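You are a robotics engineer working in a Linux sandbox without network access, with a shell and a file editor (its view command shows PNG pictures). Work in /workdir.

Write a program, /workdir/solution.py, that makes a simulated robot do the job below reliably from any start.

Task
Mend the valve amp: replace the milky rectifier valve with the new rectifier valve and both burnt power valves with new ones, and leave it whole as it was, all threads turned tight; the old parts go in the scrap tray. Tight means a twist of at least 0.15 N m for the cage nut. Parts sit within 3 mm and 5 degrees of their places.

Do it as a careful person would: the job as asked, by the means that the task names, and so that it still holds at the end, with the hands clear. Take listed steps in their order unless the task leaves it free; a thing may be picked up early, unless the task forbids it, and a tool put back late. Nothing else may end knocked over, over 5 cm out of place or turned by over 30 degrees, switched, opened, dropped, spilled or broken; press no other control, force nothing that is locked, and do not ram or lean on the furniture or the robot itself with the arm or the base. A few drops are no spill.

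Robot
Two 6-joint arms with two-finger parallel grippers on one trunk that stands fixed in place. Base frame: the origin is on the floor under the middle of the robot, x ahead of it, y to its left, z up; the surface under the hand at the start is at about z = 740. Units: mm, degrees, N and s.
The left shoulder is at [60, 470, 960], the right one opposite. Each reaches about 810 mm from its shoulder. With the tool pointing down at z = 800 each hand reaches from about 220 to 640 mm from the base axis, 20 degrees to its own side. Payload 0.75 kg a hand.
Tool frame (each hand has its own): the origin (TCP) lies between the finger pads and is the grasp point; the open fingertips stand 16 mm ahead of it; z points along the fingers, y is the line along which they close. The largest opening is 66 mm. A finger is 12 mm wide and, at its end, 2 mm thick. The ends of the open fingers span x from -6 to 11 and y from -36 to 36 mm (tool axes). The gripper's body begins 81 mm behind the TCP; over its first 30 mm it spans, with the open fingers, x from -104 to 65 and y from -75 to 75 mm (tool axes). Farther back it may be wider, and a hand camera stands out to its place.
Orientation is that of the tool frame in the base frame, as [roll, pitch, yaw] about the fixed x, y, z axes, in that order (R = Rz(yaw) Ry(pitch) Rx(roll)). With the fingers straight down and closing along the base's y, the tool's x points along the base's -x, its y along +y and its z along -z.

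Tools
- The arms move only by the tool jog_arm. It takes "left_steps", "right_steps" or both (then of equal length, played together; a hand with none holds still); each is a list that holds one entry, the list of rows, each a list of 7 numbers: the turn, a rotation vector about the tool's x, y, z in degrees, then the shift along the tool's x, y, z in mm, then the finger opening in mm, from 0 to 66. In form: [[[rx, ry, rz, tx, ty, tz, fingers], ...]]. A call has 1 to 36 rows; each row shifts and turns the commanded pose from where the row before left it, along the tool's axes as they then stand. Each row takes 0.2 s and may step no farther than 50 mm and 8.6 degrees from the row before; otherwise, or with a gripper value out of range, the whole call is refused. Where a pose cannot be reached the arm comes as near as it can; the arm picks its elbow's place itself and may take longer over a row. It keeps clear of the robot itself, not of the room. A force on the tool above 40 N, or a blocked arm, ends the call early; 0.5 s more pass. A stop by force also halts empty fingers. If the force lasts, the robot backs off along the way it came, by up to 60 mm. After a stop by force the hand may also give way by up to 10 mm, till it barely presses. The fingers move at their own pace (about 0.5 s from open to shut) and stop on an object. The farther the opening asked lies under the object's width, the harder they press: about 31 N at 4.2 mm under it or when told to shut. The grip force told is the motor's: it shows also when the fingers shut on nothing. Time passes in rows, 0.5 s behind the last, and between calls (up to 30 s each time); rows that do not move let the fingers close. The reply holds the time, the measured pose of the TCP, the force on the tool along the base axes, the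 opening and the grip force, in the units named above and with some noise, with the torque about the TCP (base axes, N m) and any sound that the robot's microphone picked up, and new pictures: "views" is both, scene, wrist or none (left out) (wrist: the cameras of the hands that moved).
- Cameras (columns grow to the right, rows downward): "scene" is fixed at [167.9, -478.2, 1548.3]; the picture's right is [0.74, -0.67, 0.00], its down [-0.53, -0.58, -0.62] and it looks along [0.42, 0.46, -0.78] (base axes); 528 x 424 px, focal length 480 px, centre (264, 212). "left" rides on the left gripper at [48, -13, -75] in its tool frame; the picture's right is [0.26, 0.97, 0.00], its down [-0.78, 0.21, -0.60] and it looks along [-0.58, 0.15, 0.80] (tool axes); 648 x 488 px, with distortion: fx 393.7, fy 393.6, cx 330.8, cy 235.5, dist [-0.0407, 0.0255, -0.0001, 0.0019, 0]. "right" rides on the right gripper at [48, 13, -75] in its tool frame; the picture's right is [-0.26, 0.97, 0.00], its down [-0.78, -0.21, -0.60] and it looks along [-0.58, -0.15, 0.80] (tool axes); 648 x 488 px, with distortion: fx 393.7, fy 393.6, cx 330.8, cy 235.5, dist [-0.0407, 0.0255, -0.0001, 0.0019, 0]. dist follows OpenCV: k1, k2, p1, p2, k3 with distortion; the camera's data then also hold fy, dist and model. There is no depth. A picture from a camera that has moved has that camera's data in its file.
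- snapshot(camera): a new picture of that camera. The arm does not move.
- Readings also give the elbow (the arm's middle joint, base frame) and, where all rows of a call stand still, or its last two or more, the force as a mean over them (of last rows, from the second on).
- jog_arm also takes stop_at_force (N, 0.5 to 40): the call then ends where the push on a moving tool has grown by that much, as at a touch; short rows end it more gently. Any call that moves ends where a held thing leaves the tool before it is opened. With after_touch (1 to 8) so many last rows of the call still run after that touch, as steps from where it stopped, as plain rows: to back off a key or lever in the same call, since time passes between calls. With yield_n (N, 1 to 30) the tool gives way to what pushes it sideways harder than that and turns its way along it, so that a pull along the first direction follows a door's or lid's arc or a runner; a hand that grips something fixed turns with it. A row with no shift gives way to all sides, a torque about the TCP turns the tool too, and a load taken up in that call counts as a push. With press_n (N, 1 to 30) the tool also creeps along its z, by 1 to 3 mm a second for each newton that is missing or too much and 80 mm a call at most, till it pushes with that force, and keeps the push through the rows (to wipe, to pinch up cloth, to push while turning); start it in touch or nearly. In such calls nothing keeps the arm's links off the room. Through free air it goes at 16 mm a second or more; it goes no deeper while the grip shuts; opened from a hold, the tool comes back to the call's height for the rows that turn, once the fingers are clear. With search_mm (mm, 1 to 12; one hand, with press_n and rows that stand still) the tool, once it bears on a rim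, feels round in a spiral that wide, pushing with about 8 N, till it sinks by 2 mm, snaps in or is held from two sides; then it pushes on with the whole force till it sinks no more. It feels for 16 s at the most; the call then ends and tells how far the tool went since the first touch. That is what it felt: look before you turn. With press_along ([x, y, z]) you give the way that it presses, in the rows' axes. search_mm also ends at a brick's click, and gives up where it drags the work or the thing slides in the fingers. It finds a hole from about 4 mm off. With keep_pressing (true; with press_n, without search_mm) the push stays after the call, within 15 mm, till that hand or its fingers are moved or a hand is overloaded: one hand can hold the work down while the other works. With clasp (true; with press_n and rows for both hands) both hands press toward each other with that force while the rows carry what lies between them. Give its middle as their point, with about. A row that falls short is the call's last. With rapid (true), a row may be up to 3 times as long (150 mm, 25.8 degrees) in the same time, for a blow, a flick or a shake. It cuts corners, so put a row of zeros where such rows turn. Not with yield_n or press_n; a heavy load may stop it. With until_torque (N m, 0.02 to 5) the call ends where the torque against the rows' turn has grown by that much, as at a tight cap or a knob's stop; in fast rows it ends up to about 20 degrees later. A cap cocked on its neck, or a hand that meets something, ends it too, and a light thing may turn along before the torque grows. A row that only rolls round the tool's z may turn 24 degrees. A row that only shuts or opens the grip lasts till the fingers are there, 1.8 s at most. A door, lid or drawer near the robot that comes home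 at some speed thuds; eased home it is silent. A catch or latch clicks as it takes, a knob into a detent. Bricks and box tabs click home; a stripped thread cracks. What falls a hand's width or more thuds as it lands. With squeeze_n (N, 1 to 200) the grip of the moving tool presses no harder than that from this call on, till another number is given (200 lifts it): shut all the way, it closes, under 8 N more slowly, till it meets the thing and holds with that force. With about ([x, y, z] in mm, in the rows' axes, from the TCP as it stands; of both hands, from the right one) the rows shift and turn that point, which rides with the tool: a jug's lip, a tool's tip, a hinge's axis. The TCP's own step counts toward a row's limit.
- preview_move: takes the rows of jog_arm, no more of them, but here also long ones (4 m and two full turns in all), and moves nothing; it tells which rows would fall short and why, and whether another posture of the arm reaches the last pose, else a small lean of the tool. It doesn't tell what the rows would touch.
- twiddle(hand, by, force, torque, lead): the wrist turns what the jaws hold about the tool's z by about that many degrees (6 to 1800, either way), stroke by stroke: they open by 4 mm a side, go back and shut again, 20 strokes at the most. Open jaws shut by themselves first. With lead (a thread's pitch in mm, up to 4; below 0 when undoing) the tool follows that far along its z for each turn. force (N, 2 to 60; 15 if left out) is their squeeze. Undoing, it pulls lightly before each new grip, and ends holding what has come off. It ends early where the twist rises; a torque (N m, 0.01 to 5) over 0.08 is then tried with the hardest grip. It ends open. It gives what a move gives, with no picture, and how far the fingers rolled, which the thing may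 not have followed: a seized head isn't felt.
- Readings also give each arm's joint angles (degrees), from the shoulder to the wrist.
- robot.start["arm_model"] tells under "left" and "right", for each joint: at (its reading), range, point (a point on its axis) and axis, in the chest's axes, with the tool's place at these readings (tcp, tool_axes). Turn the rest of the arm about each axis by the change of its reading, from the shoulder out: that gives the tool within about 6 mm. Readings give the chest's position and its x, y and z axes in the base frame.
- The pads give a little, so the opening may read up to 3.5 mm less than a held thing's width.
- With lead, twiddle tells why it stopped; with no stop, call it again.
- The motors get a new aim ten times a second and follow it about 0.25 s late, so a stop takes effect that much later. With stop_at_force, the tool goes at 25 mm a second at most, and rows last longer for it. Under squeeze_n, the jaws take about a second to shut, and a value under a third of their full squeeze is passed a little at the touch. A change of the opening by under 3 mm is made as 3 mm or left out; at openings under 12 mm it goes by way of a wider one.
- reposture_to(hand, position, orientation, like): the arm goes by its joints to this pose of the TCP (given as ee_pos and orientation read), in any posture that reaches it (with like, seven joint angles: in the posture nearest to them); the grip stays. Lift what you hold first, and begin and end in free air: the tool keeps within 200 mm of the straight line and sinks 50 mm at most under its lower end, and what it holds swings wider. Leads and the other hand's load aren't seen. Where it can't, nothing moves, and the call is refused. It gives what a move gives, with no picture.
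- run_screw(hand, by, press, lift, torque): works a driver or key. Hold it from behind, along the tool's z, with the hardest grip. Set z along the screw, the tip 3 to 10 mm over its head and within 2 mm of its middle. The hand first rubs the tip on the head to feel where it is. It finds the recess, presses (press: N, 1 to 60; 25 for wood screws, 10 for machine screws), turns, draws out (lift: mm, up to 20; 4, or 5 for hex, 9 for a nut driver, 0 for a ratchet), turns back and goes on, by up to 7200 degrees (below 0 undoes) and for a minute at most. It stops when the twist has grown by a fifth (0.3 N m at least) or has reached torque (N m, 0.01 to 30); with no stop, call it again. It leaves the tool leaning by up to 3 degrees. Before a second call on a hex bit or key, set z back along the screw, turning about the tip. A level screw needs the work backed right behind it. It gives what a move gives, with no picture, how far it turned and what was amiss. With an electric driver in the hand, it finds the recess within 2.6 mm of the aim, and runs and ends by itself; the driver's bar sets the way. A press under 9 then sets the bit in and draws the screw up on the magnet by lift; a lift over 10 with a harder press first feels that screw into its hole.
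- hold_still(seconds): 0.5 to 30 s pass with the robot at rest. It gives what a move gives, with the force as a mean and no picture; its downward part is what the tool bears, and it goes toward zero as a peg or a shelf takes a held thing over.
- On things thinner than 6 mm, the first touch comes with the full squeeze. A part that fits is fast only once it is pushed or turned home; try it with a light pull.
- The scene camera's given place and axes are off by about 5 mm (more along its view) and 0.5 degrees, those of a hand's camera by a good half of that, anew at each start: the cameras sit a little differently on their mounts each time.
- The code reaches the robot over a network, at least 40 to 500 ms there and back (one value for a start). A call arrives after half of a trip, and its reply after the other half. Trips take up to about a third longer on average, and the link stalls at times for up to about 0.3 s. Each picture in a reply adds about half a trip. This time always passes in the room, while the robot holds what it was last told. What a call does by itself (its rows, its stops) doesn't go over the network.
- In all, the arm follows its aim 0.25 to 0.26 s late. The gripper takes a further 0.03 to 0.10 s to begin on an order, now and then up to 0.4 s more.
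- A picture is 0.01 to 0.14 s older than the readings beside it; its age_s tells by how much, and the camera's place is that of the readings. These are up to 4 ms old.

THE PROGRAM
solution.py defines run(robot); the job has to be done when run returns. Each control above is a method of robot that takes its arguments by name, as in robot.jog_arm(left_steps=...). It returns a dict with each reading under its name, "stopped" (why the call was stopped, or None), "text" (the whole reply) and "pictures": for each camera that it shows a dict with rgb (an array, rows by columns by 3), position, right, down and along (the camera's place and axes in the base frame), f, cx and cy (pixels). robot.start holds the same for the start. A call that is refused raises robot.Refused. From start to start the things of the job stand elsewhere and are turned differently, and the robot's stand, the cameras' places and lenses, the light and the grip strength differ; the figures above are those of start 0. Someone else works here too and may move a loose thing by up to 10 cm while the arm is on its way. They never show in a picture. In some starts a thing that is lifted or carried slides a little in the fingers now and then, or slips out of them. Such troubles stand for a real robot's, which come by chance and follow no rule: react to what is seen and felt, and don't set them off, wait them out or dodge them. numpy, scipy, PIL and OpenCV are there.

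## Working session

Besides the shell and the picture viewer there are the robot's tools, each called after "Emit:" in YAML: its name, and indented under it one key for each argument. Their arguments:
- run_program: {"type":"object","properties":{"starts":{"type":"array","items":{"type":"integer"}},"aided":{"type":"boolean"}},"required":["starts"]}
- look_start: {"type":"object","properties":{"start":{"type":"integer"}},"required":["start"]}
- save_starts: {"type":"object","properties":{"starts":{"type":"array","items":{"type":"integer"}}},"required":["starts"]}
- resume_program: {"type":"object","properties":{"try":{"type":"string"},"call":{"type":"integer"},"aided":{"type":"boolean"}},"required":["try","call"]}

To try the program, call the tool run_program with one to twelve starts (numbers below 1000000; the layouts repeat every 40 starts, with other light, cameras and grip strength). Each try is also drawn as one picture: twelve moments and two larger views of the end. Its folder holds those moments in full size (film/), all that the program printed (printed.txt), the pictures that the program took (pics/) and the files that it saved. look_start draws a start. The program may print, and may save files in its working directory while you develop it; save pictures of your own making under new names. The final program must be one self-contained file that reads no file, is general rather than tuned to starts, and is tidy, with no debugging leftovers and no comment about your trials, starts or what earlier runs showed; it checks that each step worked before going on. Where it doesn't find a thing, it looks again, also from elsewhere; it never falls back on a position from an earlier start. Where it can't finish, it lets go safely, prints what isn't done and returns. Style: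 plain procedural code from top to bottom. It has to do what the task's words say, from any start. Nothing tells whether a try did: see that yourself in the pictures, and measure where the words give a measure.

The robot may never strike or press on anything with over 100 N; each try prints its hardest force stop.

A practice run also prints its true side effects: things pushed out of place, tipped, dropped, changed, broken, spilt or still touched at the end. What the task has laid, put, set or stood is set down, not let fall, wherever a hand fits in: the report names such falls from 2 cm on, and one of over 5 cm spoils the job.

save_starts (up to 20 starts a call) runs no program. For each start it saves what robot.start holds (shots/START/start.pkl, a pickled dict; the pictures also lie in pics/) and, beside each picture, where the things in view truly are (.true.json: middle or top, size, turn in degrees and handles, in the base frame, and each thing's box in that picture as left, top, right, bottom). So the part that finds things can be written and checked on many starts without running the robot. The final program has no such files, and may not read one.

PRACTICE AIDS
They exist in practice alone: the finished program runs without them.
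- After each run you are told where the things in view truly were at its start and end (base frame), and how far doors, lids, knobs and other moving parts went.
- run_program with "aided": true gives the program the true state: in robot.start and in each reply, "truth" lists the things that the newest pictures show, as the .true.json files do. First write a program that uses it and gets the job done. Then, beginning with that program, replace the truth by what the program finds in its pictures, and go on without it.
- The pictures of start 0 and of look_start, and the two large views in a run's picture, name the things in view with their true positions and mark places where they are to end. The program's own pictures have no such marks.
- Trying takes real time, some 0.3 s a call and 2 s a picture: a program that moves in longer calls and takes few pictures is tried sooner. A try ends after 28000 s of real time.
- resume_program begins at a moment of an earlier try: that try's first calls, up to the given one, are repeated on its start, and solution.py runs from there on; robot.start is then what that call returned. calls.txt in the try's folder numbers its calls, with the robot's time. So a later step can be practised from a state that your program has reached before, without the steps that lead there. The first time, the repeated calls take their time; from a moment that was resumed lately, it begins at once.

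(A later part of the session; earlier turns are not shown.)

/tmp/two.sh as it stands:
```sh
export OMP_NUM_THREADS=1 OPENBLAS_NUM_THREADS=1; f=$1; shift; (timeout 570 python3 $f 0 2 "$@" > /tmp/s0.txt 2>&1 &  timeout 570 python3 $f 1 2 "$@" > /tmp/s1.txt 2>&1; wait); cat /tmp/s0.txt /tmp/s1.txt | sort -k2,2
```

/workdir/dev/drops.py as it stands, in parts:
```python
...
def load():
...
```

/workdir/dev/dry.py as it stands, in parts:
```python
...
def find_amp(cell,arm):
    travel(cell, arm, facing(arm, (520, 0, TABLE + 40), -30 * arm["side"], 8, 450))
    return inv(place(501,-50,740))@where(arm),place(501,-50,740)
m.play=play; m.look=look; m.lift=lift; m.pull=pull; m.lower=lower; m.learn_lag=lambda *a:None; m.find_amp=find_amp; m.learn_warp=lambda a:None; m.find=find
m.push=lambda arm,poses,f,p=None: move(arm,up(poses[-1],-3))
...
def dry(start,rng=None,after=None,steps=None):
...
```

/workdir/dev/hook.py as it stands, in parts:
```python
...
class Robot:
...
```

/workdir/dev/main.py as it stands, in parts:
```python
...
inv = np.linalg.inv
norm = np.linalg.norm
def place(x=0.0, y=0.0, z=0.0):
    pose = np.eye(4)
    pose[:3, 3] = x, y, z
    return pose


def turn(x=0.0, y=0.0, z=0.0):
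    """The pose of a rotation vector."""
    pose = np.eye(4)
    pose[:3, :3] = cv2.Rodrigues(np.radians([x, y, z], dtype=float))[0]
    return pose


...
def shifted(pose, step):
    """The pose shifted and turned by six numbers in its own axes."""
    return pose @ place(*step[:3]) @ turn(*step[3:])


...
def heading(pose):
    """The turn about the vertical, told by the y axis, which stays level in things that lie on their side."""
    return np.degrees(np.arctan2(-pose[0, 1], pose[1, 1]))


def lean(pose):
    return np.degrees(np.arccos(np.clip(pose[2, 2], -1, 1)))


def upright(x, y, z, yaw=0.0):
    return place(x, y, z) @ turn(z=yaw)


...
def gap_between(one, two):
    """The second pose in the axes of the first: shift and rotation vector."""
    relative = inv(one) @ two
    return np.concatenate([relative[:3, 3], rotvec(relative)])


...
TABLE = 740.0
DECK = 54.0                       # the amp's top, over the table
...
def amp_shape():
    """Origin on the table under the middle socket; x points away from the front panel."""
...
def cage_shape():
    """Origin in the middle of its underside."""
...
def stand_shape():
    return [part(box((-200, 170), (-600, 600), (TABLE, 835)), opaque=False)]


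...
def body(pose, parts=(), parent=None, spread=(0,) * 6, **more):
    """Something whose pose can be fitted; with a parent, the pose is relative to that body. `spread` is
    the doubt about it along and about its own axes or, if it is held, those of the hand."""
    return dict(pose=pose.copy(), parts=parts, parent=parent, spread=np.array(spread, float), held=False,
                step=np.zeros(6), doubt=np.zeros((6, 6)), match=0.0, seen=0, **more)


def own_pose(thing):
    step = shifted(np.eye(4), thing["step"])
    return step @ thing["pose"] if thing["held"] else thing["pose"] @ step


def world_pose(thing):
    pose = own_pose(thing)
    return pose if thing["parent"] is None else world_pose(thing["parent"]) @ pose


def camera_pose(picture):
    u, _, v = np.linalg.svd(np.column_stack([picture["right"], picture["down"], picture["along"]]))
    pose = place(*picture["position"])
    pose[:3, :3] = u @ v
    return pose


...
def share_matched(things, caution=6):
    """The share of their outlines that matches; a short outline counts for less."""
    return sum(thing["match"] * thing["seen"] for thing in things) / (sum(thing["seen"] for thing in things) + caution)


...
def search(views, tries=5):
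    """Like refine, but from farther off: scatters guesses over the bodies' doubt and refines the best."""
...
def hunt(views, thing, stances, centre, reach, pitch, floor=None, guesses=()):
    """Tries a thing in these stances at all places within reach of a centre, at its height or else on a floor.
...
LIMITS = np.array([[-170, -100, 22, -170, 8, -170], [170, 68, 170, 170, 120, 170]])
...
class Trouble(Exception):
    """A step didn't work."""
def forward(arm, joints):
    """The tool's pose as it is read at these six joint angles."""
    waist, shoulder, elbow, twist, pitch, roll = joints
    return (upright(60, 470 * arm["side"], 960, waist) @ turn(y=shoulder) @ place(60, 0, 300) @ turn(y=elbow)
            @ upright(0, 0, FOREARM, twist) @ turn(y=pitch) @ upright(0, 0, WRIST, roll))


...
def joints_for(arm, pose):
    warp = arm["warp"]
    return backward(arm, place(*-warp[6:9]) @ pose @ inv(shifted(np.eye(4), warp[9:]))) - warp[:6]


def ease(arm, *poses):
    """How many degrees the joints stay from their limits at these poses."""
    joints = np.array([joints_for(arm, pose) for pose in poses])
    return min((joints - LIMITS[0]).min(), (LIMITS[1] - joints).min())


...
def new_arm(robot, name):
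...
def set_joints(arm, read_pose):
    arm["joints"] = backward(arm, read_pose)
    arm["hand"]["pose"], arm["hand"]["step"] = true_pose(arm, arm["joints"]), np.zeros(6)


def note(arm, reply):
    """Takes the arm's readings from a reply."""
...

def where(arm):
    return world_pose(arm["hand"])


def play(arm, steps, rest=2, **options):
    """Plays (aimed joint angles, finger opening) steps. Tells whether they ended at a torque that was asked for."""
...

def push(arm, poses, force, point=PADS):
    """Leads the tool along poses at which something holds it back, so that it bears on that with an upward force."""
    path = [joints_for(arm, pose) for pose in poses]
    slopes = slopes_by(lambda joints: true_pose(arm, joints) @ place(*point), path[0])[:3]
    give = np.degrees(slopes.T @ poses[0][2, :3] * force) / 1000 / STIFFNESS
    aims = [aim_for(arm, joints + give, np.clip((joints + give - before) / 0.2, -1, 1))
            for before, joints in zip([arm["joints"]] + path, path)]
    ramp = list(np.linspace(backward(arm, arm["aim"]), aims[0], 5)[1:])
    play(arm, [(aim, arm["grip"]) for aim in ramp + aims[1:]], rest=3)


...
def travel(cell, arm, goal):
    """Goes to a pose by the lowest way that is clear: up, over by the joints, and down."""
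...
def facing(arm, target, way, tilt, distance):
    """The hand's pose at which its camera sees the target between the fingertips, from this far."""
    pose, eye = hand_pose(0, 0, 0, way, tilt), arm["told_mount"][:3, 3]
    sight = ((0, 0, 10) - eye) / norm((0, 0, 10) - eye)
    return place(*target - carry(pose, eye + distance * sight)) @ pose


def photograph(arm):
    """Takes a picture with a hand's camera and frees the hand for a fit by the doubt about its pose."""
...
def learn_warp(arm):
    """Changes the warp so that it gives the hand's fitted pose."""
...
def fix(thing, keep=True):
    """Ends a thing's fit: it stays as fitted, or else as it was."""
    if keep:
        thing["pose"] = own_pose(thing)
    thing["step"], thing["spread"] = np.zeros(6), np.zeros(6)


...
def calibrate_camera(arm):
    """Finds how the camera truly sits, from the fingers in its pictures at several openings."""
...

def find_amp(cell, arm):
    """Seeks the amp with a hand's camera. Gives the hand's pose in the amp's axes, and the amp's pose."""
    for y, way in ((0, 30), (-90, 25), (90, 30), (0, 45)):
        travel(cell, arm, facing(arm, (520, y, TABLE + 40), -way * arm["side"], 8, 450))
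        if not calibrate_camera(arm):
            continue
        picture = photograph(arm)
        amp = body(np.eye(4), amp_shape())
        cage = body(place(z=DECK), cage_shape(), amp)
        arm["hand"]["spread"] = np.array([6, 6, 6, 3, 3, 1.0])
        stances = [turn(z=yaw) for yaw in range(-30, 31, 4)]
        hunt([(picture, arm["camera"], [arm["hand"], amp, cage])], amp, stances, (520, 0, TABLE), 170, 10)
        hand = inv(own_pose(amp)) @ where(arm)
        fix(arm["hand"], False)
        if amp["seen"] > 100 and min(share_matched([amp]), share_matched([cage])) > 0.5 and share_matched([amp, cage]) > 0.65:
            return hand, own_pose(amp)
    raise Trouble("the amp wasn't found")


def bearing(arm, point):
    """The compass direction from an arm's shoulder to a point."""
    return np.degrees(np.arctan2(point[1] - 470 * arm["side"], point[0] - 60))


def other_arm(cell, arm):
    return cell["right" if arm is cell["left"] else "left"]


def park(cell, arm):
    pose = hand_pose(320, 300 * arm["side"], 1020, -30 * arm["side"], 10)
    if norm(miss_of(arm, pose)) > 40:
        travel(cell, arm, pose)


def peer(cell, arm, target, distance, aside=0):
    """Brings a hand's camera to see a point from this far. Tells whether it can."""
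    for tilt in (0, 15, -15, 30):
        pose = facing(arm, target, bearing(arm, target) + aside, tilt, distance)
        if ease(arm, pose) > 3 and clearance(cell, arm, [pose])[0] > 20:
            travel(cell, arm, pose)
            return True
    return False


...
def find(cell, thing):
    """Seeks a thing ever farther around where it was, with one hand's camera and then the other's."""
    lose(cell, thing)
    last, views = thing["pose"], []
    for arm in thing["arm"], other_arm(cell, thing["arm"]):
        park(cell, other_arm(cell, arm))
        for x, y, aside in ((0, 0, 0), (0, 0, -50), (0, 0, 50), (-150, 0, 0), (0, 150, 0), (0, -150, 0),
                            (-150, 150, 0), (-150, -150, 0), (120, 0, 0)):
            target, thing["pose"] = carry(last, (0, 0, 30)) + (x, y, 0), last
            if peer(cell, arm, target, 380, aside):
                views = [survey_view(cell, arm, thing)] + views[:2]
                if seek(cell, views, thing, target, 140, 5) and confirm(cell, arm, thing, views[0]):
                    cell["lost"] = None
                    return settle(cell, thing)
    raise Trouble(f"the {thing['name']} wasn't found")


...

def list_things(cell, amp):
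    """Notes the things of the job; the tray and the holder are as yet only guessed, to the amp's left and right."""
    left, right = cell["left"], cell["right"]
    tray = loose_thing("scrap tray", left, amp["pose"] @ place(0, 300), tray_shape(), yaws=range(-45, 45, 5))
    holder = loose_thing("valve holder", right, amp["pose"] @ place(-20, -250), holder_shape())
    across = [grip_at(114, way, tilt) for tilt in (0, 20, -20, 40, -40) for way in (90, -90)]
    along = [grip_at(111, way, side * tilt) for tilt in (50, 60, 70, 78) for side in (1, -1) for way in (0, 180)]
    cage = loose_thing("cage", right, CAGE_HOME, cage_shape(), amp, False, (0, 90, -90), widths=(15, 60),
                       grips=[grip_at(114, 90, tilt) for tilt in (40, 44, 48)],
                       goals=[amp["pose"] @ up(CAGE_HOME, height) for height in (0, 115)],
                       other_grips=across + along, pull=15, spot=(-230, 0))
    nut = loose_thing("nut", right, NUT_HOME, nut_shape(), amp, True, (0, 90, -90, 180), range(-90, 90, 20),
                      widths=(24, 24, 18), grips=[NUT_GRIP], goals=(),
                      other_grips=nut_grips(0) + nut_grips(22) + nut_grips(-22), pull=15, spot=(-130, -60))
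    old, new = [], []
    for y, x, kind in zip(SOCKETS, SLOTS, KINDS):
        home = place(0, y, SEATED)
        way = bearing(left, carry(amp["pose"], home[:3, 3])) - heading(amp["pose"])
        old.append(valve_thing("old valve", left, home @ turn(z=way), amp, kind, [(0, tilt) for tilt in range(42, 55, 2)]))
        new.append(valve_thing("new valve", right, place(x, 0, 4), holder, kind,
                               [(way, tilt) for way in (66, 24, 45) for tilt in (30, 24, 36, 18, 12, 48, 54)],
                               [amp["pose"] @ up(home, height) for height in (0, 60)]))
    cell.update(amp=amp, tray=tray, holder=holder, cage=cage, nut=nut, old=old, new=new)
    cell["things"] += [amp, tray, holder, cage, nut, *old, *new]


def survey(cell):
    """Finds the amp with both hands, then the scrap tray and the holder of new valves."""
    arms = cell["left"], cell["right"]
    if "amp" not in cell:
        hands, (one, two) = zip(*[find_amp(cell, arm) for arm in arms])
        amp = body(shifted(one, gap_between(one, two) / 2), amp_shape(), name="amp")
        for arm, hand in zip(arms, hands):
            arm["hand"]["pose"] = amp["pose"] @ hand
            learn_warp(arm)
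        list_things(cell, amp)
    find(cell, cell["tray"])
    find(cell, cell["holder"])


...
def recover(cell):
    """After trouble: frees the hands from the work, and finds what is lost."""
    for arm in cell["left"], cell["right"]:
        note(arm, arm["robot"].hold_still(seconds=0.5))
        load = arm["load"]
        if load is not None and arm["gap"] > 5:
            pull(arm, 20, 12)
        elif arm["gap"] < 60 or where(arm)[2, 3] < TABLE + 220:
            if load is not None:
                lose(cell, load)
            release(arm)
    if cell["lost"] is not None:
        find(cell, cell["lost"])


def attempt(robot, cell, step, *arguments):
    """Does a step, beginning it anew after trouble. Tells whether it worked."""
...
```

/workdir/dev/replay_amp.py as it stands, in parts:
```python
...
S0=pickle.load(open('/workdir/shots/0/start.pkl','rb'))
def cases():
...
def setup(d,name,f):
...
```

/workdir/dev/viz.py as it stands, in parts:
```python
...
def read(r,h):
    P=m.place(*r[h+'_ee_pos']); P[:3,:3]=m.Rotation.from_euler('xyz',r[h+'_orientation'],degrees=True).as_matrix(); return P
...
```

View /workdir/v/m.png

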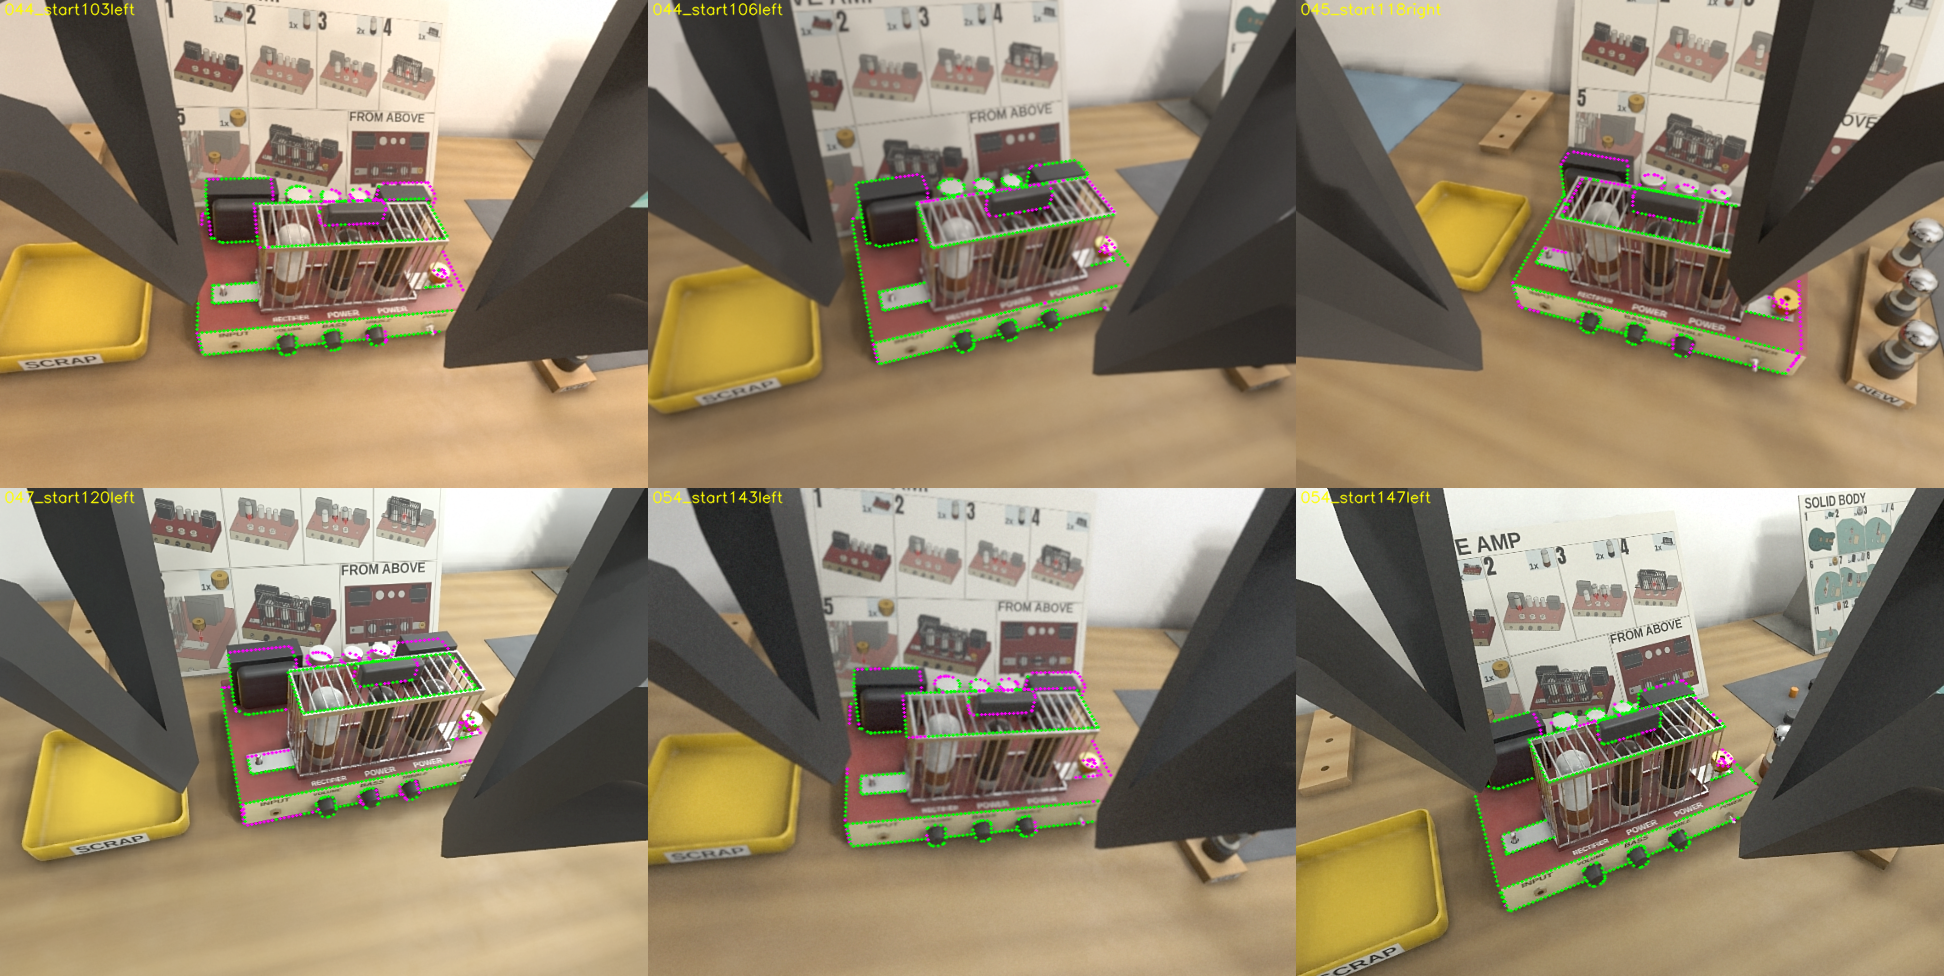

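```bash
cd /workdir && cat > dev/replay_amp2.py <<'EOF'
import sys; sys.path.insert(0,'/workdir/dev')
from replay_amp import *
def varA(arm,picture):
    amp = body(np.eye(4), amp_shape())
    cage = body(place(z=DECK), cage_shape(), amp)
    views=[(picture, arm["camera"], [arm["hand"], amp, cage])]
    arm["hand"]["spread"] = np.array([6, 6, 6, 3, 3, 1.0])
    hunt(views, amp, [turn(z=yaw) for yaw in range(-30, 31, 4)], (520, 0, TABLE), 170, 10)
    fix(amp); fix(arm['hand'])
    amp['spread']=np.array([12,8,12,3,3,3.])
    search(views,8)
    return views,amp,cage
def varB(arm,picture):
    amp = body(np.eye(4), amp_shape())
    cage = body(place(z=DECK), cage_shape(), amp)
    pivot = body(place(520, 0, TABLE), spread=(15, 8, 15, 3, 3, 0))
    hand = body(inv(pivot["pose"]) @ where(arm), arm["hand"]["parts"], pivot)
    views=[(picture, body(arm["camera"]["pose"], parent=hand), [pivot,hand, amp, cage])]
    hunt(views, amp, [turn(z=yaw) for yaw in range(-30, 31, 4)], (520, 0, TABLE), 170, 10)
    return views,amp,cage
def varC(arm,picture):
    amp = body(np.eye(4), amp_shape())
    cage = body(place(z=DECK), cage_shape(), amp)
    views=[(picture, arm["camera"], [arm["hand"], amp, cage])]
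    arm["hand"]["spread"] = np.array([6, 6, 6, 0, 0, 0.])
    hunt(views, amp, [place(z=z)@turn(z=yaw) for yaw in range(-30, 31, 4) for z in (-36,-12,12,36)], (520, 0, TABLE), 170, 10)
    return views,amp,cage
hard='047_start120l 054_start143l 045_start118r 044_start103l 044_start106l 044_start107l 045_start114r 053_start134l 044_start100l 044_start101l 054_start147l 045_start111r'.split()
if __name__=='__main__':
    cs=[c for c in cases() if sys.argv[3]=='all' or os.path.basename(c[0])+c[1][0] in hard]
    for d,name,f in cs[int(sys.argv[1])::int(sys.argv[2])]:
        for v in sys.argv[4:]:
            t=time.time()
            arm,picture=setup(d,name,f)
            views,amp,cage=globals()['var'+v](arm,picture)
            rel=inv(world_pose(amp))@world_pose(views[0][1])
            print('x',os.path.basename(d)+name[0],v,f"{amp['match']:.2f}/{amp['seen']} {cage['match']:.2f} both {share_matched([amp,cage]):.2f}",rel[:3,3],f'{time.time()-t:.0f}s',flush=True)
EOF
sh /tmp/two.sh dev/replay_amp2.py hard A B C
```

```text
x 044_start100l A 0.88/253 0.83 both 0.85 [-243.7  137.9  393.4] 8s
x 044_start100l B 0.88/253 0.83 both 0.85 [-243.7  137.9  393.4] 8s
x 044_start100l C 0.88/253 0.80 both 0.84 [-244.1  138.1  393.5] 12s
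x 044_start101l A 0.87/230 0.89 both 0.86 [-250.8  123.3  385. ] 9s
x 044_start101l B 0.88/229 0.89 both 0.87 [-250.1  123.4  385.1] 9s
x 044_start101l C 0.87/230 0.88 both 0.86 [-250.7  123.3  385.1] 13s
x 044_start103l A 0.91/240 0.85 both 0.87 [-259.1  124.9  398.1] 8s
x 044_start103l B 0.91/240 0.85 both 0.87 [-259.1  124.7  398.2] 7s
x 044_start103l C 0.91/239 0.83 both 0.87 [-259.   125.   398.4] 12s
x 044_start106l A 0.89/258 0.68 both 0.80 [-243.5  139.8  391. ] 8s
x 044_start106l B 0.88/258 0.68 both 0.80 [-243.5  139.8  390.9] 7s
x 044_start106l C 0.88/258 0.68 both 0.80 [-243.8  139.9  391.2] 12s
x 044_start107l A 0.89/243 0.85 both 0.86 [-253.7  130.4  393.4] 7s
x 044_start107l B 0.89/243 0.85 both 0.86 [-253.3  130.3  393.5] 7s
x 044_start107l C 0.90/243 0.82 both 0.85 [-253.9  130.4  393.7] 12s
x 045_start111r A 0.93/249 0.86 both 0.89 [-246.3  -32.9  396.6] 7s
x 045_start111r B 0.94/249 0.87 both 0.90 [-246.4  -32.2  396.6] 7s
x 045_start111r C 0.93/249 0.87 both 0.90 [-246.3  -32.8  396.6] 12s
x 045_start114r A 0.92/262 0.83 both 0.87 [-237.2  -40.4  387.3] 7s
x 045_start114r B 0.92/262 0.83 both 0.87 [-237.3  -40.1  387.3] 7s
x 045_start114r C 0.92/262 0.83 both 0.87 [-237.2  -40.3  387.2] 12s
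x 045_start118r A 0.91/255 0.87 both 0.88 [-237.9  -43.4  392.5] 7s
x 045_start118r B 0.90/255 0.88 both 0.88 [-237.9  -43.9  392.5] 7s
x 045_start118r C 0.90/258 0.86 both 0.87 [-237.4  -44.   392. ] 12s
x 047_start120l A 0.90/250 0.95 both 0.90 [-238.7  149.9  399.3] 7s
x 047_start120l B 0.89/250 0.95 both 0.90 [-238.8  149.7  399.3] 7s
x 047_start120l C 0.89/251 0.96 both 0.90 [-238.7  149.7  399.3] 11s
x 053_start134l A 0.88/234 0.82 both 0.84 [-260.2  125.8  378.4] 7s
x 053_start134l B 0.88/233 0.87 both 0.86 [-259.9  125.7  378.2] 7s
x 053_start134l C 0.87/232 0.86 both 0.85 [-260.7  125.9  379.4] 11s
x 054_start143l A 0.85/242 0.77 both 0.81 [-263.5  125.1  388.9] 7s
x 054_start143l B 0.87/247 0.73 both 0.81 [-256.4  125.4  396.4] 9s
x 054_start143l C 0.86/246 0.58 both 0.75 [-258.9  124.3  392.1] 14s
x 054_start147l A 0.88/237 0.90 both 0.88 [-251.3  131.1  388.5] 8s
x 054_start147l B 0.89/238 0.90 both 0.88 [-251.   131.   388.5] 9s
x 054_start147l C 0.89/238 0.90 both 0.88 [-251.1  131.   388.4] 14s
```

```bash
cd /workdir && cat runs/054_start147/printed.txt; cat runs/057_start147/printed.txt | cut -c1-900 | head -40; cat dev/sol_peek.py; grep -h "TEXT" runs/*/trace.txt | cut -c1-300 | head; grep -h "out of reach" runs/*/printed.txt | sort | uniq -c
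```

```text
Trouble: the right arm was stopped: out of reach.
Trouble: the left arm was stopped: out of reach.
Trouble: the left arm was stopped: out of reach.
Trouble: the left arm was stopped: out of reach.
Trouble: the left arm was stopped: out of reach.
Trouble: the left arm was stopped: out of reach.
Trouble: the left arm was stopped: out of reach.
Not done: find the amp, the scrap tray and the new valves; take the cage nut off; take the cage off; clear the amp's top; scrap the milky rectifier valve; scrap the first burnt power valve; scrap the second burnt power valve; fit the new rectifier valve; fit the first new power valve; fit the second new power valve; put the cage back; put the cage nut back; turn the cage nut tight.
Trouble: the left arm was stopped: out of reach.
Trouble: the left arm was stopped: out of reach.
Trouble: the left arm was stopped: out of reach.
Trouble: the left arm was stopped: out of reach.
Trouble: the left arm was stopped: out of reach.
Trouble: the left arm was stopped: out of reach.
Trouble: the left arm was stopped: out of reach.
Trouble: the right arm was stopped: out of reach.
Trouble: the right arm met something on its way.
t: 45.0
left_ee_pos: [300.6, -6.5, 1007.5]
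left_orientation: [172.4, 0.0, 159.1]
left_wrist_force: [-4.6, 19.4, -2.6]
left_wrist_torque: [-3.01, -0.82, 0.81]
left_finger_gap: 65.7
left_finger_force: 0.2
left_joint angles: [65.2, 50.7, 0.0, 19.4, -6.0, 115.1, 42.0]
left_elbow: [173.0, 225.0, 1104.0]
right_ee_pos: [370.3, -162.0, 1066.8]
right_orientation: [-178.2, 5.2, -166.8]
right_wrist_force: [4.9, -29.1, 2.6]
right_wrist_torque: [1.99, 0.77, 0.12]
right_finger_gap: 65.0
right_finger_force: 0.1
right_joint angles: [46.8, 13.2, 0.0, 71.6, -4.4, 91.9, 33.3]
right_elbow: [147.0, -378.1, 1238.0]
right hand out of reach, approached as far as the arm can: row 6 (row 6: the arm would meet the other arm; short by 32.0 mm and 6.0 degrees)
right joints allow a turn about the tool's z of: [140.0, -10.0]
chest position: [0.0, 0.2, 960.0]
chest axes: [[1.0, 0.0, 0.0], [0.0, 1.0, 0.0], [0.0, 0.0, 1.0]]
left [0, 0, 0, 0, 0, 0, 66] None t: 46.1
left_ee_pos: [300.8, -6.4, 1007.5]
left_orientation: [172.3, 0.0, 159.2]
left_wrist_force: [-4.4, 19.1, -2.8]
left_mean force: [-4.87, 19.84, -2.52]
left_wrist_torque: [-3.06, -0.88, 0.8]
left_finger_gap: 65.7
left_finger_force: 0.1
left_joint angles: [65.2, 50.7, 0.0, 19.5, -6.0, 115.1, 42.1]
left_elbow: [173.0, 225.0, 1104.0]
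right_ee_pos: [370.6, -161.8, 1066.9]
right_orientation: [-178.1, 5.3, -166.8]
rig
left [0, 0, 0, 0, 0, -10, 66] None t: 47.3
left_ee_pos: [298.7, -3.8, 1011.4]
left_orientation: [171.9, -0.8, 159.4]
left_wrist_force: [-9.4, 26.0, -8.9]
left_wrist_torque: [-2.48, -0.67, 0.67]
left_finger_gap: 65.7
def run(robot):
    print(robot.start['text'])
    for name,row in [('left',[0,0,0,0,0,0,66]),('left',[0,0,0,0,0,-10,66]),('left',[0,0,0,0,10,0,66]),('left',[0,0,0,0,40,0,66]),('right',[0,0,0,0,-30,0,66])]:
        r=robot.jog_arm(**{name+'_steps':[[row]]},views='none')
        print(name,row,r['stopped'],r['text'][:420])
      4     raise Trouble(f"the {arm['name']} arm was stopped: {reply['stopped'] or 'out of reach'}")
     13 Trouble: the left arm was stopped: out of reach.
      2 Trouble: the right arm was stopped: out of reach.
      1 [180] Trouble: the left arm was stopped: out of reach.
      1 left hand out of reach, approached as far as the arm can: row 1 (row 1: the arm is stretched; short by 5.0 mm and 0.0 d
      1 main.Trouble: the right arm was stopped: out of reach
      1 right hand out of reach, approached as far as the arm can: row 6 (row 6: the arm would meet the other arm; short by 32.0 mm and 6.0 degrees)
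```

```bash
cd /workdir && cat > /tmp/vp.py <<'EOF'
import sys; sys.path.insert(0,'/workdir/dev')
from replay_amp import *
class R: pass
r=R(); r.start=S0
for name in 'left','right':
    arm=new_arm(r,name)
    for y,way,tilt,far in [(0,30,8,450),(-90,25,8,450),(90,30,8,450),(0,45,8,450),(-90,45,8,450),(-90,45,20,450),(-90,50,15,450),(90,20,8,450),(0,20,0,400),(0,40,20,480),(-90,40,15,420),(90,40,15,420),(0,30,-10,400)]:
        P=facing(arm,(520,y*arm['side'],TABLE+40),-way*arm['side'],tilt,far)
        print(name,y,way,tilt,far,P[:3,3],joints_for(arm,P),'ease %.0f'%ease(arm,P))
EOF
python3 /tmp/vp.py
```

```text
left 0 30 8 450 [ 311.6   68.8 1067.8] [-59.6  18.5  63.8   3.9  90.7 -29.3] ease 29
left -90 25 8 450 [ 306.4  -39.7 1067.8] [-66.1  49.4  11.3   5.7 113.2 -38.5] ease -11
left 90 30 8 450 [ 311.6  158.8 1067.8] [-52.6   2.8  85.5   3.1  84.4 -22.7] ease 36
left 0 45 8 450 [ 336.5  120.4 1067.8] [-52.1  11.6  73.8   1.   86.7  -7.1] ease 33
left -90 45 8 450 [ 336.5   30.4 1067.8] [-58.6  30.   45.3   1.9  96.9 -13.2] ease 23
left -90 45 20 450 [ 297.5   69.4 1016.8] [-61.8   8.4  89.9   6.4  62.6 -18.8] ease 55
left -90 50 15 450 [ 326.2   71.5 1039.4] [-57.   13.4  77.6   1.9  74.1  -7.3] ease 46
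left 90 20 8 450 [ 302.8  121.5 1067.8] [-57.4   8.3  78.3   4.9  87.  -37.4] ease 33
left 0 20 0 400 [ 367.5   14.7 1051.7] [-56.   50.7  11.3   0.  118.  -36. ] ease -11
left 0 40 20 480 [ 264.7  151.  1036.1] [-61.   -8.1 106.    7.9  63.5 -23.4] ease 56
left -90 40 15 420 [ 319.5   24.9 1018.2] [-61.9  21.7  69.2   5.7  75.1 -22.7] ease 45
left 90 40 15 420 [ 319.5  204.9 1018.2] [-46.5  -6.8 107.    1.9  64.8  -7.1] ease 55
left 0 30 -10 400 [ 415.2   16.2 1073.3] [-50.7  51.7  11.3  -4.4 126.3 -23. ] ease -11
right 0 30 8 450 [ 311.4  -70.  1064.9] [59.5 18.1 64.9 -3.9 90.  29.3] ease 30
right -90 25 8 450 [ 306.1   38.4 1064.9] [ 66.   49.6  11.3  -5.7 113.   38.5] ease -11
right 90 30 8 450 [ 311.4 -160.  1064.9] [52.5  2.6 86.3 -3.1 83.7 22.6] ease 36
right 0 45 8 450 [ 336.7 -121.6 1064.9] [52.  11.4 74.7 -1.  86.   7. ] ease 34
right -90 45 8 450 [ 336.7  -31.6 1064.9] [58.5 29.5 46.7 -1.9 96.  13.1] ease 24
right -90 45 20 450 [ 298.1  -70.1 1013.9] [61.6  8.4 90.5 -6.4 62.  18.7] ease 54
right -90 50 15 450 [ 326.7  -72.5 1036.5] [56.9 13.3 78.3 -1.9 73.5  7.2] ease 47
right 90 20 8 450 [ 302.5 -122.7 1064.9] [57.4  8.1 79.2 -4.9 86.4 37.4] ease 34
right 0 20 0 400 [ 367.1  -15.8 1049.1] [ 55.9  50.9  11.3  -0.  117.8  35.9] ease -11
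right 0 40 20 480 [ 265.2 -152.  1033. ] [ 60.9  -8.1 106.6  -7.9  62.9  23.3] ease 55
right -90 40 15 420 [ 319.9  -25.8 1015.4] [61.8 21.6 69.9 -5.7 74.5 22.7] ease 45
right 90 40 15 420 [ 319.9 -205.8 1015.4] [ 46.4  -6.7 107.5  -1.8  64.3   6.9] ease 56
right 0 30 -10 400 [ 414.6  -17.6 1071. ] [ 50.7  51.8  11.3   4.4 126.2  23. ] ease -11
```

```bash
cd /workdir && python3 - <<'EOF'
s=open('dev/replay_amp2.py').read()
s=s.replace("hard='047","""def varD(arm,picture):
    amp = body(np.eye(4), amp_shape())
    cage = body(place(z=DECK), cage_shape(), amp)
    views=[(picture, arm["camera"], [arm["hand"], amp, cage])]
    arm["hand"]["spread"] = np.array([12, 12, 12, 0.5, 0.5, 0.5])
    hunt(views, amp, [turn(z=yaw) for yaw in range(-30, 31, 4)], (520, 0, TABLE+1), 170, 10)
    return views,amp,cage
def varE(arm,picture):
    amp = body(np.eye(4), amp_shape())
    cage = body(place(z=DECK), cage_shape(), amp)
    views=[(picture, arm["camera"], [arm["hand"], amp, cage])]
    arm["hand"]["spread"] = np.array([12, 12, 12, 0.5, 0.5, 0.5])
    hunt(views, amp, [turn(z=yaw)@turn(y=t) for yaw in range(-30, 31, 4) for t in (-3,3)], (520, 0, TABLE), 170, 10)
    return views,amp,cage
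hard='047""")
open('dev/replay_amp2.py','w').write(s)
EOF
sh /tmp/two.sh dev/replay_amp2.py hard D E
```

```text
x 044_start100l D 0.87/253 0.83 both 0.85 [-243.7  138.   393.3] 9s
x 044_start100l E 0.88/253 0.83 both 0.85 [-243.7  137.9  393.4] 11s
x 044_start101l D 0.87/230 0.89 both 0.87 [-250.6  123.2  385. ] 9s
x 044_start101l E 0.88/229 0.88 both 0.87 [-250.5  123.   384.8] 10s
x 044_start103l D 0.91/240 0.86 both 0.88 [-259.2  125.2  398. ] 9s
x 044_start103l E 0.91/239 0.86 both 0.88 [-259.1  125.3  398.2] 10s
x 044_start106l D 0.88/258 0.68 both 0.80 [-243.7  139.5  391.2] 9s
x 044_start106l E 0.88/258 0.69 both 0.80 [-243.5  139.8  391. ] 10s
x 044_start107l D 0.89/243 0.86 both 0.86 [-253.4  130.4  393.3] 9s
x 044_start107l E 0.89/243 0.85 both 0.86 [-253.4  130.3  393.4] 10s
x 045_start111r D 0.93/249 0.87 both 0.90 [-246.3  -32.8  396.6] 8s
x 045_start111r E 0.93/249 0.88 both 0.90 [-246.3  -32.8  396.7] 11s
x 045_start114r D 0.92/262 0.83 both 0.87 [-237.2  -40.4  387.3] 9s
x 045_start114r E 0.92/262 0.83 both 0.87 [-237.2  -40.4  387.3] 11s
x 045_start118r D 0.90/255 0.87 both 0.88 [-237.8  -43.8  392.6] 8s
x 045_start118r E 0.91/255 0.88 both 0.88 [-237.8  -43.9  392.6] 10s
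x 047_start120l D 0.89/250 0.95 both 0.90 [-238.7  149.8  399.3] 8s
x 047_start120l E 0.90/250 0.95 both 0.90 [-238.7  149.8  399.3] 10s
x 053_start134l D 0.88/234 0.84 both 0.85 [-260.1  125.7  378.2] 8s
x 053_start134l E 0.88/234 0.83 both 0.85 [-260.1  125.7  378.4] 10s
x 054_start143l D 0.87/247 0.74 both 0.80 [-256.4  126.1  396.2] 8s
x 054_start143l E 0.87/247 0.74 both 0.81 [-256.3  125.9  396.3] 11s
x 054_start147l D 0.89/238 0.90 both 0.88 [-251.1  130.9  388.3] 8s
x 054_start147l E 0.89/238 0.90 both 0.88 [-251.1  131.   388.3] 11s
```

```bash
cd /workdir && cat > dev/replay_amp3.py <<'EOF'
import sys; sys.path.insert(0,'/workdir/dev')
from replay_amp import *
def var(arm,picture):
    amp = body(np.eye(4), amp_shape())
    cage = body(place(z=DECK), cage_shape(), amp)
    views=[(picture, arm["camera"], [arm["hand"], amp, cage])]
    arm["hand"]["spread"] = np.array([12, 12, 12, 0.5, 0.5, 0.5])
    hunt(views, amp, [turn(z=yaw)@turn(y=t) for yaw in range(-30, 31, 5) for t in (-3,3)], (520, 0, TABLE), 170, 10)
    return views,amp,cage
if __name__=='__main__':
    out={}
    for d,name,f in cases()[int(sys.argv[1])::int(sys.argv[2])]:
        arm,picture=setup(d,name,f); read=where(arm)
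        views,amp,cage=var(arm,picture)
        out[os.path.basename(d),name]=dict(read=read,hand=inv(own_pose(amp))@where(arm),amp=own_pose(amp),m=(amp['match'],cage['match'],share_matched([amp,cage]),amp['seen']),doubt=arm['hand']['doubt'])
        pickle.dump(out,open(f'/tmp/amp3_{sys.argv[1]}.pkl','wb'))
EOF
sh /tmp/two.sh dev/replay_amp3.py; cat > /tmp/e.py <<'EOF'
import sys; sys.path.insert(0,'/workdir/dev')
from replay_amp import *
o={**pickle.load(open('/tmp/amp3_0.pkl','rb')),**pickle.load(open('/tmp/amp3_1.pkl','rb'))}
np.set_printoptions(precision=2)
M=np.array([v['m'] for v in o.values()]); print(len(M),'min',M.min(0),'5%',np.percentile(M,5,axis=0))
print(np.sqrt(np.diag(list(o.values())[0]['doubt'])))
E=[[],[],[]]
for d in sorted({k[0] for k in o}):
    if (d,'right') not in o or (d,'left') not in o: continue
    two=o[d,'left'],o[d,'right']
    E[0].append(np.mean([[*v['amp'][:2,3],heading(v['amp'])] for v in two],0))
    yaw=np.mean([heading(v['amp']) for v in two])
    E[1].append([*np.mean([(v['read']-turn(z=yaw)@v['hand'])[:2,3] for v in two],0),yaw])
    a=(two[0]['read']-two[1]['read'])[:2,3]; b=(two[0]['hand']-two[1]['hand'])[:2,3]
    yaw=np.degrees(np.arctan2(a[1],a[0])-np.arctan2(b[1],b[0]))
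    E[2].append([*np.mean([(v['read']-turn(z=yaw)@v['hand'])[:2,3] for v in two],0),yaw])
for e in E:
    e=np.array(e)-(501,-50,0); print('mean',e.mean(0),'sd',e.std(0),'max',abs(e).max(0))
print('hand pos error', np.array([(place(501,-50,740)@v['hand']-v['read'])[:3,3] for v in o.values()]).std(0))
EOF
python3 /tmp/e.py
```

```text
99 min [  0.87   0.69   0.8  206.  ] 5% [  0.87   0.83   0.85 226.9 ]
[4.63 4.84 4.08 0.48 0.48 0.49]
mean [6.39 8.54 0.23] sd [16.36 16.32  1.43] max [34.94 40.93  4.1 ]
mean [-0.45  1.64  0.23] sd [2.65 7.22 1.43] max [ 7.41 26.24  4.1 ]
mean [0.08 3.6  0.82] sd [2.74 6.06 2.47] max [ 6.17 17.4   6.72]
hand pos error [3.81 6.06 1.71]
```

```bash
cd /workdir && python3 - <<'EOF'
s=open('src/e_look.py').read()
a=s.index('def find_amp'); b=s.index('def bearing')
c=s.index('def peer')
helpers=s[b:c]
new='''def find_amp(cell, arm):
    """Seeks the amp with a hand's camera, to which it may seem to lean.
    Gives the hand's pose in the amp's axes, and the amp's pose on the table."""
    park(cell, other_arm(cell, arm))
    stances = [turn(z=yaw) @ turn(y=tilt) for yaw in range(-30, 31, 5) for tilt in (-3, 3)]
    for y, way, tilt in ((0, 30, 8), (-90, 45, 20), (90, 30, 8), (0, 45, 15)):
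        travel(cell, arm, facing(arm, (520, y * arm["side"], TABLE + 40), -way * arm["side"], tilt, 450))
        if not calibrate_camera(arm):
            continue
        picture = photograph(arm)
        amp = body(np.eye(4), amp_shape())
        cage = body(place(z=DECK), cage_shape(), amp)
        arm["hand"]["spread"] = np.array([12, 12, 12, 0.5, 0.5, 0.5])
        hunt([(picture, arm["camera"], [arm["hand"], amp, cage])], amp, stances, (520, 0, TABLE), 170, 10)
        hand, yaw = inv(own_pose(amp)) @ where(arm), heading(own_pose(amp))
        fix(arm["hand"], False)
        if amp["seen"] > 100 and min(share_matched([amp]), share_matched([cage])) > 0.5 and share_matched([amp, cage]) > 0.65:
            return hand, upright(*(where(arm) - turn(z=yaw) @ hand)[:2, 3], TABLE, yaw)
    raise Trouble("the amp wasn't found")


'''
s=s[:a]+helpers+new+s[c:]
open('src/e_look.py','w').write(s)
s=open('src/f_job.py').read()
old=s[s.index('    arms = cell["left"], cell["right"]\n    if "amp" not in cell:'):s.index('        list_things(cell, amp)')]
new='''    arms = cell["right"], cell["left"]
    if "amp" not in cell:
        hands, (one, two) = zip(*[find_amp(cell, arm) for arm in arms])
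        amp = body(shifted(one, gap_between(one, two) / 2), amp_shape(), name="amp")
        for arm, hand in zip(arms, hands):
            set_joints(arm, camera_pose(arm["picture"]) @ inv(arm["told_mount"]))
            arm["hand"]["pose"] = amp["pose"] @ hand
            learn_warp(arm)
            pause(arm)
'''
s=s.replace(old,new)
open('src/f_job.py','w').write(s)
s=open('src/d_arm.py').read()
s=s.replace('''def where(arm):
''','''def pause(arm):
    note(arm, arm["robot"].hold_still(seconds=0.5))


def where(arm):
''')
s=s.replace('''def push(arm, poses, force''','''def draw_in(arm):
    """Takes a stretched arm a little toward its shoulder, since no path can begin out of its reach."""
    inward = (60, 470 * arm["side"], 960) - where(arm)[:3, 3]
    play(arm, [(joints_for(arm, place(*15 * inward / norm(inward)) @ where(arm)), arm["grip"])])


def push(arm, poses, force''')
open('src/d_arm.py','w').write(s)
s=open('src/g_run.py').read()
s=s.replace('''        note(arm, arm["robot"].hold_still(seconds=0.5))
''','''        pause(arm)
        if arm["joints"][2] < LIMITS[0, 2] + 2:
            draw_in(arm)
''')
open('src/g_run.py','w').write(s)
s=open('dev/dry.py').read()
s=s.replace('''    travel(cell, arm, facing(arm, (520, 0, TABLE + 40), -30 * arm["side"], 8, 450))
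''','''    park(cell, other_arm(cell, arm))
    travel(cell, arm, facing(arm, (520, 0, TABLE + 40), -30 * arm["side"], 8, 450))
    C=forward(arm,arm['joints'])@arm['told_mount']; arm['picture']=dict(right=C[:3,0],down=C[:3,1],along=C[:3,2],position=C[:3,3]); arm['now']=None
''')
s=s.replace("m.play=play;","def pause(arm):\n    if arm['name']=='right': set_joints(arm,arm['aim'])\nm.pause=pause\nm.play=play;")
open('dev/dry.py','w').write(s)
EOF
./build.sh; diff <(cat bak/solution_054.py) dev/main.py; cat > dev/sol_stuck.py <<'EOF'
import sys; sys.path.insert(0,'/workdir/dev')
import hook
import main as m
def run(robot):
    robot=hook.Robot(robot)
    import pickle
    st=pickle.load(open('/workdir/shots/147/start.pkl','rb'))
    now=robot.start
    robot.start=st
    left, right = m.new_arm(robot, "left"), m.new_arm(robot, "right")
    for a in left,right: m.note(a,now); a['aim']=m.forward(a,a['joints'])
    cell = dict(left=left, right=right, lost=None, things=[left["hand"], right["hand"], m.body(m.np.eye(4), m.stand_shape())])
    print(m.attempt(robot,cell,m.survey))
    print([m.world_pose(cell[k])[:3,3] for k in ('amp','tray','holder')])
EOF
cp dev/sol_stuck.py solution.py; sed -n 17,21p runs/054_start147/calls.txt
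```

```text
671a672,675
> def pause(arm):
>     note(arm, arm["robot"].hold_still(seconds=0.5))
> 
> 
775a780,785
> def draw_in(arm):
>     """Takes a stretched arm a little toward its shoulder, since no path can begin out of its reach."""
>     inward = (60, 470 * arm["side"], 960) - where(arm)[:3, 3]
>     play(arm, [(joints_for(arm, place(*15 * inward / norm(inward)) @ where(arm)), arm["grip"])])
> 
> 
968,986d977
< def find_amp(cell, arm):
<     """Seeks the amp with a hand's camera. Gives the hand's pose in the amp's axes, and the amp's pose."""
<     for y, way in ((0, 30), (-90, 25), (90, 30), (0, 45)):
<         travel(cell, arm, facing(arm, (520, y, TABLE + 40), -way * arm["side"], 8, 450))
<         if not calibrate_camera(arm):
<             continue
<         picture = photograph(arm)
<         amp = body(np.eye(4), amp_shape())
<         cage = body(place(z=DECK), cage_shape(), amp)
<         arm["hand"]["spread"] = np.array([6, 6, 6, 3, 3, 1.0])
<         stances = [turn(z=yaw) for yaw in range(-30, 31, 4)]
<         hunt([(picture, arm["camera"], [arm["hand"], amp, cage])], amp, stances, (520, 0, TABLE), 170, 10)
<         hand = inv(own_pose(amp)) @ where(arm)
<         fix(arm["hand"], False)
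<         if amp["seen"] > 100 and min(share_matched([amp]), share_matched([cage])) > 0.5 and share_matched([amp, cage]) > 0.65:
<             return hand, own_pose(amp)
<     raise Trouble("the amp wasn't found")
< 
< 
1001a993,1013
> def find_amp(cell, arm):
>     """Seeks the amp with a hand's camera, to which it may seem to lean.
>     Gives the hand's pose in the amp's axes, and the amp's pose on the table."""
>     park(cell, other_arm(cell, arm))
>     stances = [turn(z=yaw) @ turn(y=tilt) for yaw in range(-30, 31, 5) for tilt in (-3, 3)]
>     for y, way, tilt in ((0, 30, 8), (-90, 45, 20), (90, 30, 8), (0, 45, 15)):
>         travel(cell, arm, facing(arm, (520, y * arm["side"], TABLE + 40), -way * arm["side"], tilt, 450))
>         if not calibrate_camera(arm):
>             continue
>         picture = photograph(arm)
>         amp = body(np.eye(4), amp_shape())
>         cage = body(place(z=DECK), cage_shape(), amp)
>         arm["hand"]["spread"] = np.array([12, 12, 12, 0.5, 0.5, 0.5])
>         hunt([(picture, arm["camera"], [arm["hand"], amp, cage])], amp, stances, (520, 0, TABLE), 170, 10)
>         hand, yaw = inv(own_pose(amp)) @ where(arm), heading(own_pose(amp))
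>         fix(arm["hand"], False)
>         if amp["seen"] > 100 and min(share_matched([amp]), share_matched([cage])) > 0.5 and share_matched([amp, cage]) > 0.65:
>             return hand, upright(*(where(arm) - turn(z=yaw) @ hand)[:2, 3], TABLE, yaw)
>     raise Trouble("the amp wasn't found")
> 
> 
1366c1378
<     arms = cell["left"], cell["right"]
---
>     arms = cell["right"], cell["left"]
1370a1383
>             set_joints(arm, camera_pose(arm["picture"]) @ inv(arm["told_mount"]))
1372a1386
>             pause(arm)
1543c1557,1559
<         note(arm, arm["robot"].hold_still(seconds=0.5))
---
>         pause(arm)
>         if arm["joints"][2] < LIMITS[0, 2] + 2:
>             draw_in(arm)
17 45.0 s jog_arm
18 46.4 s hold_still
19 47.8 s hold_still
20 48.9 s jog_arm
21 50.3 s hold_still
```

Emit:
resume_program:
  try: "054_start147"
  call: 20

```text
start 147: the program crashed; ended at 96 s after 27 calls; force stops 0; side effects: none; picture: runs/058_start147/film.png
truly, at the start (base frame, mm): valve cage middle [501.0, -50.0, 854.0], turned -90.0 degrees; new rectifier valve middle [494.0, -262.0, 789.0], turned -71.0 degrees; new power valve middle [434.0, -283.0, 785.0], turned -71.0 degrees; new power valve middle [373.0, -303.0, 785.0], turned -71.0 degrees; cage nut middle [501.0, -174.0, 806.0], turned -90.0 degrees; milky rectifier valve middle [501.0, 7.0, 841.0], turned -90.0 degrees; burnt power valve middle [501.0, -50.0, 837.0], turned -90.0 degrees; burnt power valve middle [501.0, -107.0, 837.0], turned -90.0 degrees; scrap tray top [537.0, 230.0, 744.0], turned -90.0 degrees; valve holder middle [434.0, -283.0, 748.0], turned -71.0 degrees; tailpiece spacer middle [472.0, -385.0, 746.0], turned -90.0 degrees; valve amplifier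 middle [540.0, -50.0, 800.0], turned -90.0 degrees; thumb nut middle [527.0, -385.0, 748.0], turned -90.0 degrees; thumbwheel middle [472.0, -440.0, 746.0], turned -90.0 degrees; tone knob middle [582.0, -385.0, 750.0], turned -90.0 degrees; thumb nut middle [527.0, -440.0, 748.0], turned -90.0 degrees
truly, at the end (base frame, mm): valve cage middle [501.0, -50.0, 854.0], turned -90.0 degrees; new rectifier valve middle [494.0, -262.0, 789.0], turned -71.0 degrees; new power valve middle [434.0, -283.0, 785.0], turned -71.0 degrees; new power valve middle [373.0, -303.0, 785.0], turned -71.0 degrees; cage nut middle [501.0, -174.0, 806.0], turned -90.0 degrees; milky rectifier valve middle [501.0, 7.0, 841.0], turned -90.0 degrees; burnt power valve middle [501.0, -50.0, 837.0], turned -90.0 degrees; burnt power valve middle [501.0, -107.0, 837.0], turned -90.0 degrees; scrap tray top [537.0, 230.0, 744.0], turned -90.0 degrees; scrap tray middle [537.0, 230.0, 755.0], turned -90.0 degrees; valve amplifier middle [540.0, -50.0, 800.0], turned -90.0 degrees; valve holder middle [434.0, -283.0, 748.0], turned -71.0 degrees; power lead middle [409.0, 610.0, 743.0]
[1] Trouble: the left arm was stopped: out of reach.
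[7] Trouble: the right arm met something on its way.
[11] Trouble: the right arm met something on its way.
[15] Trouble: the right arm met something on its way.
[19] Trouble: the right arm met something on its way.
[23] Trouble: the right arm met something on its way.
[27] Trouble: the right arm met something on its way.
False
Traceback (most recent call last):
  File "solution.py", line 14, in run
    print([m.world_pose(cell[k])[:3,3] for k in ('amp','tray','holder')])
                        ~~~~^^^
KeyError: 'amp'
```

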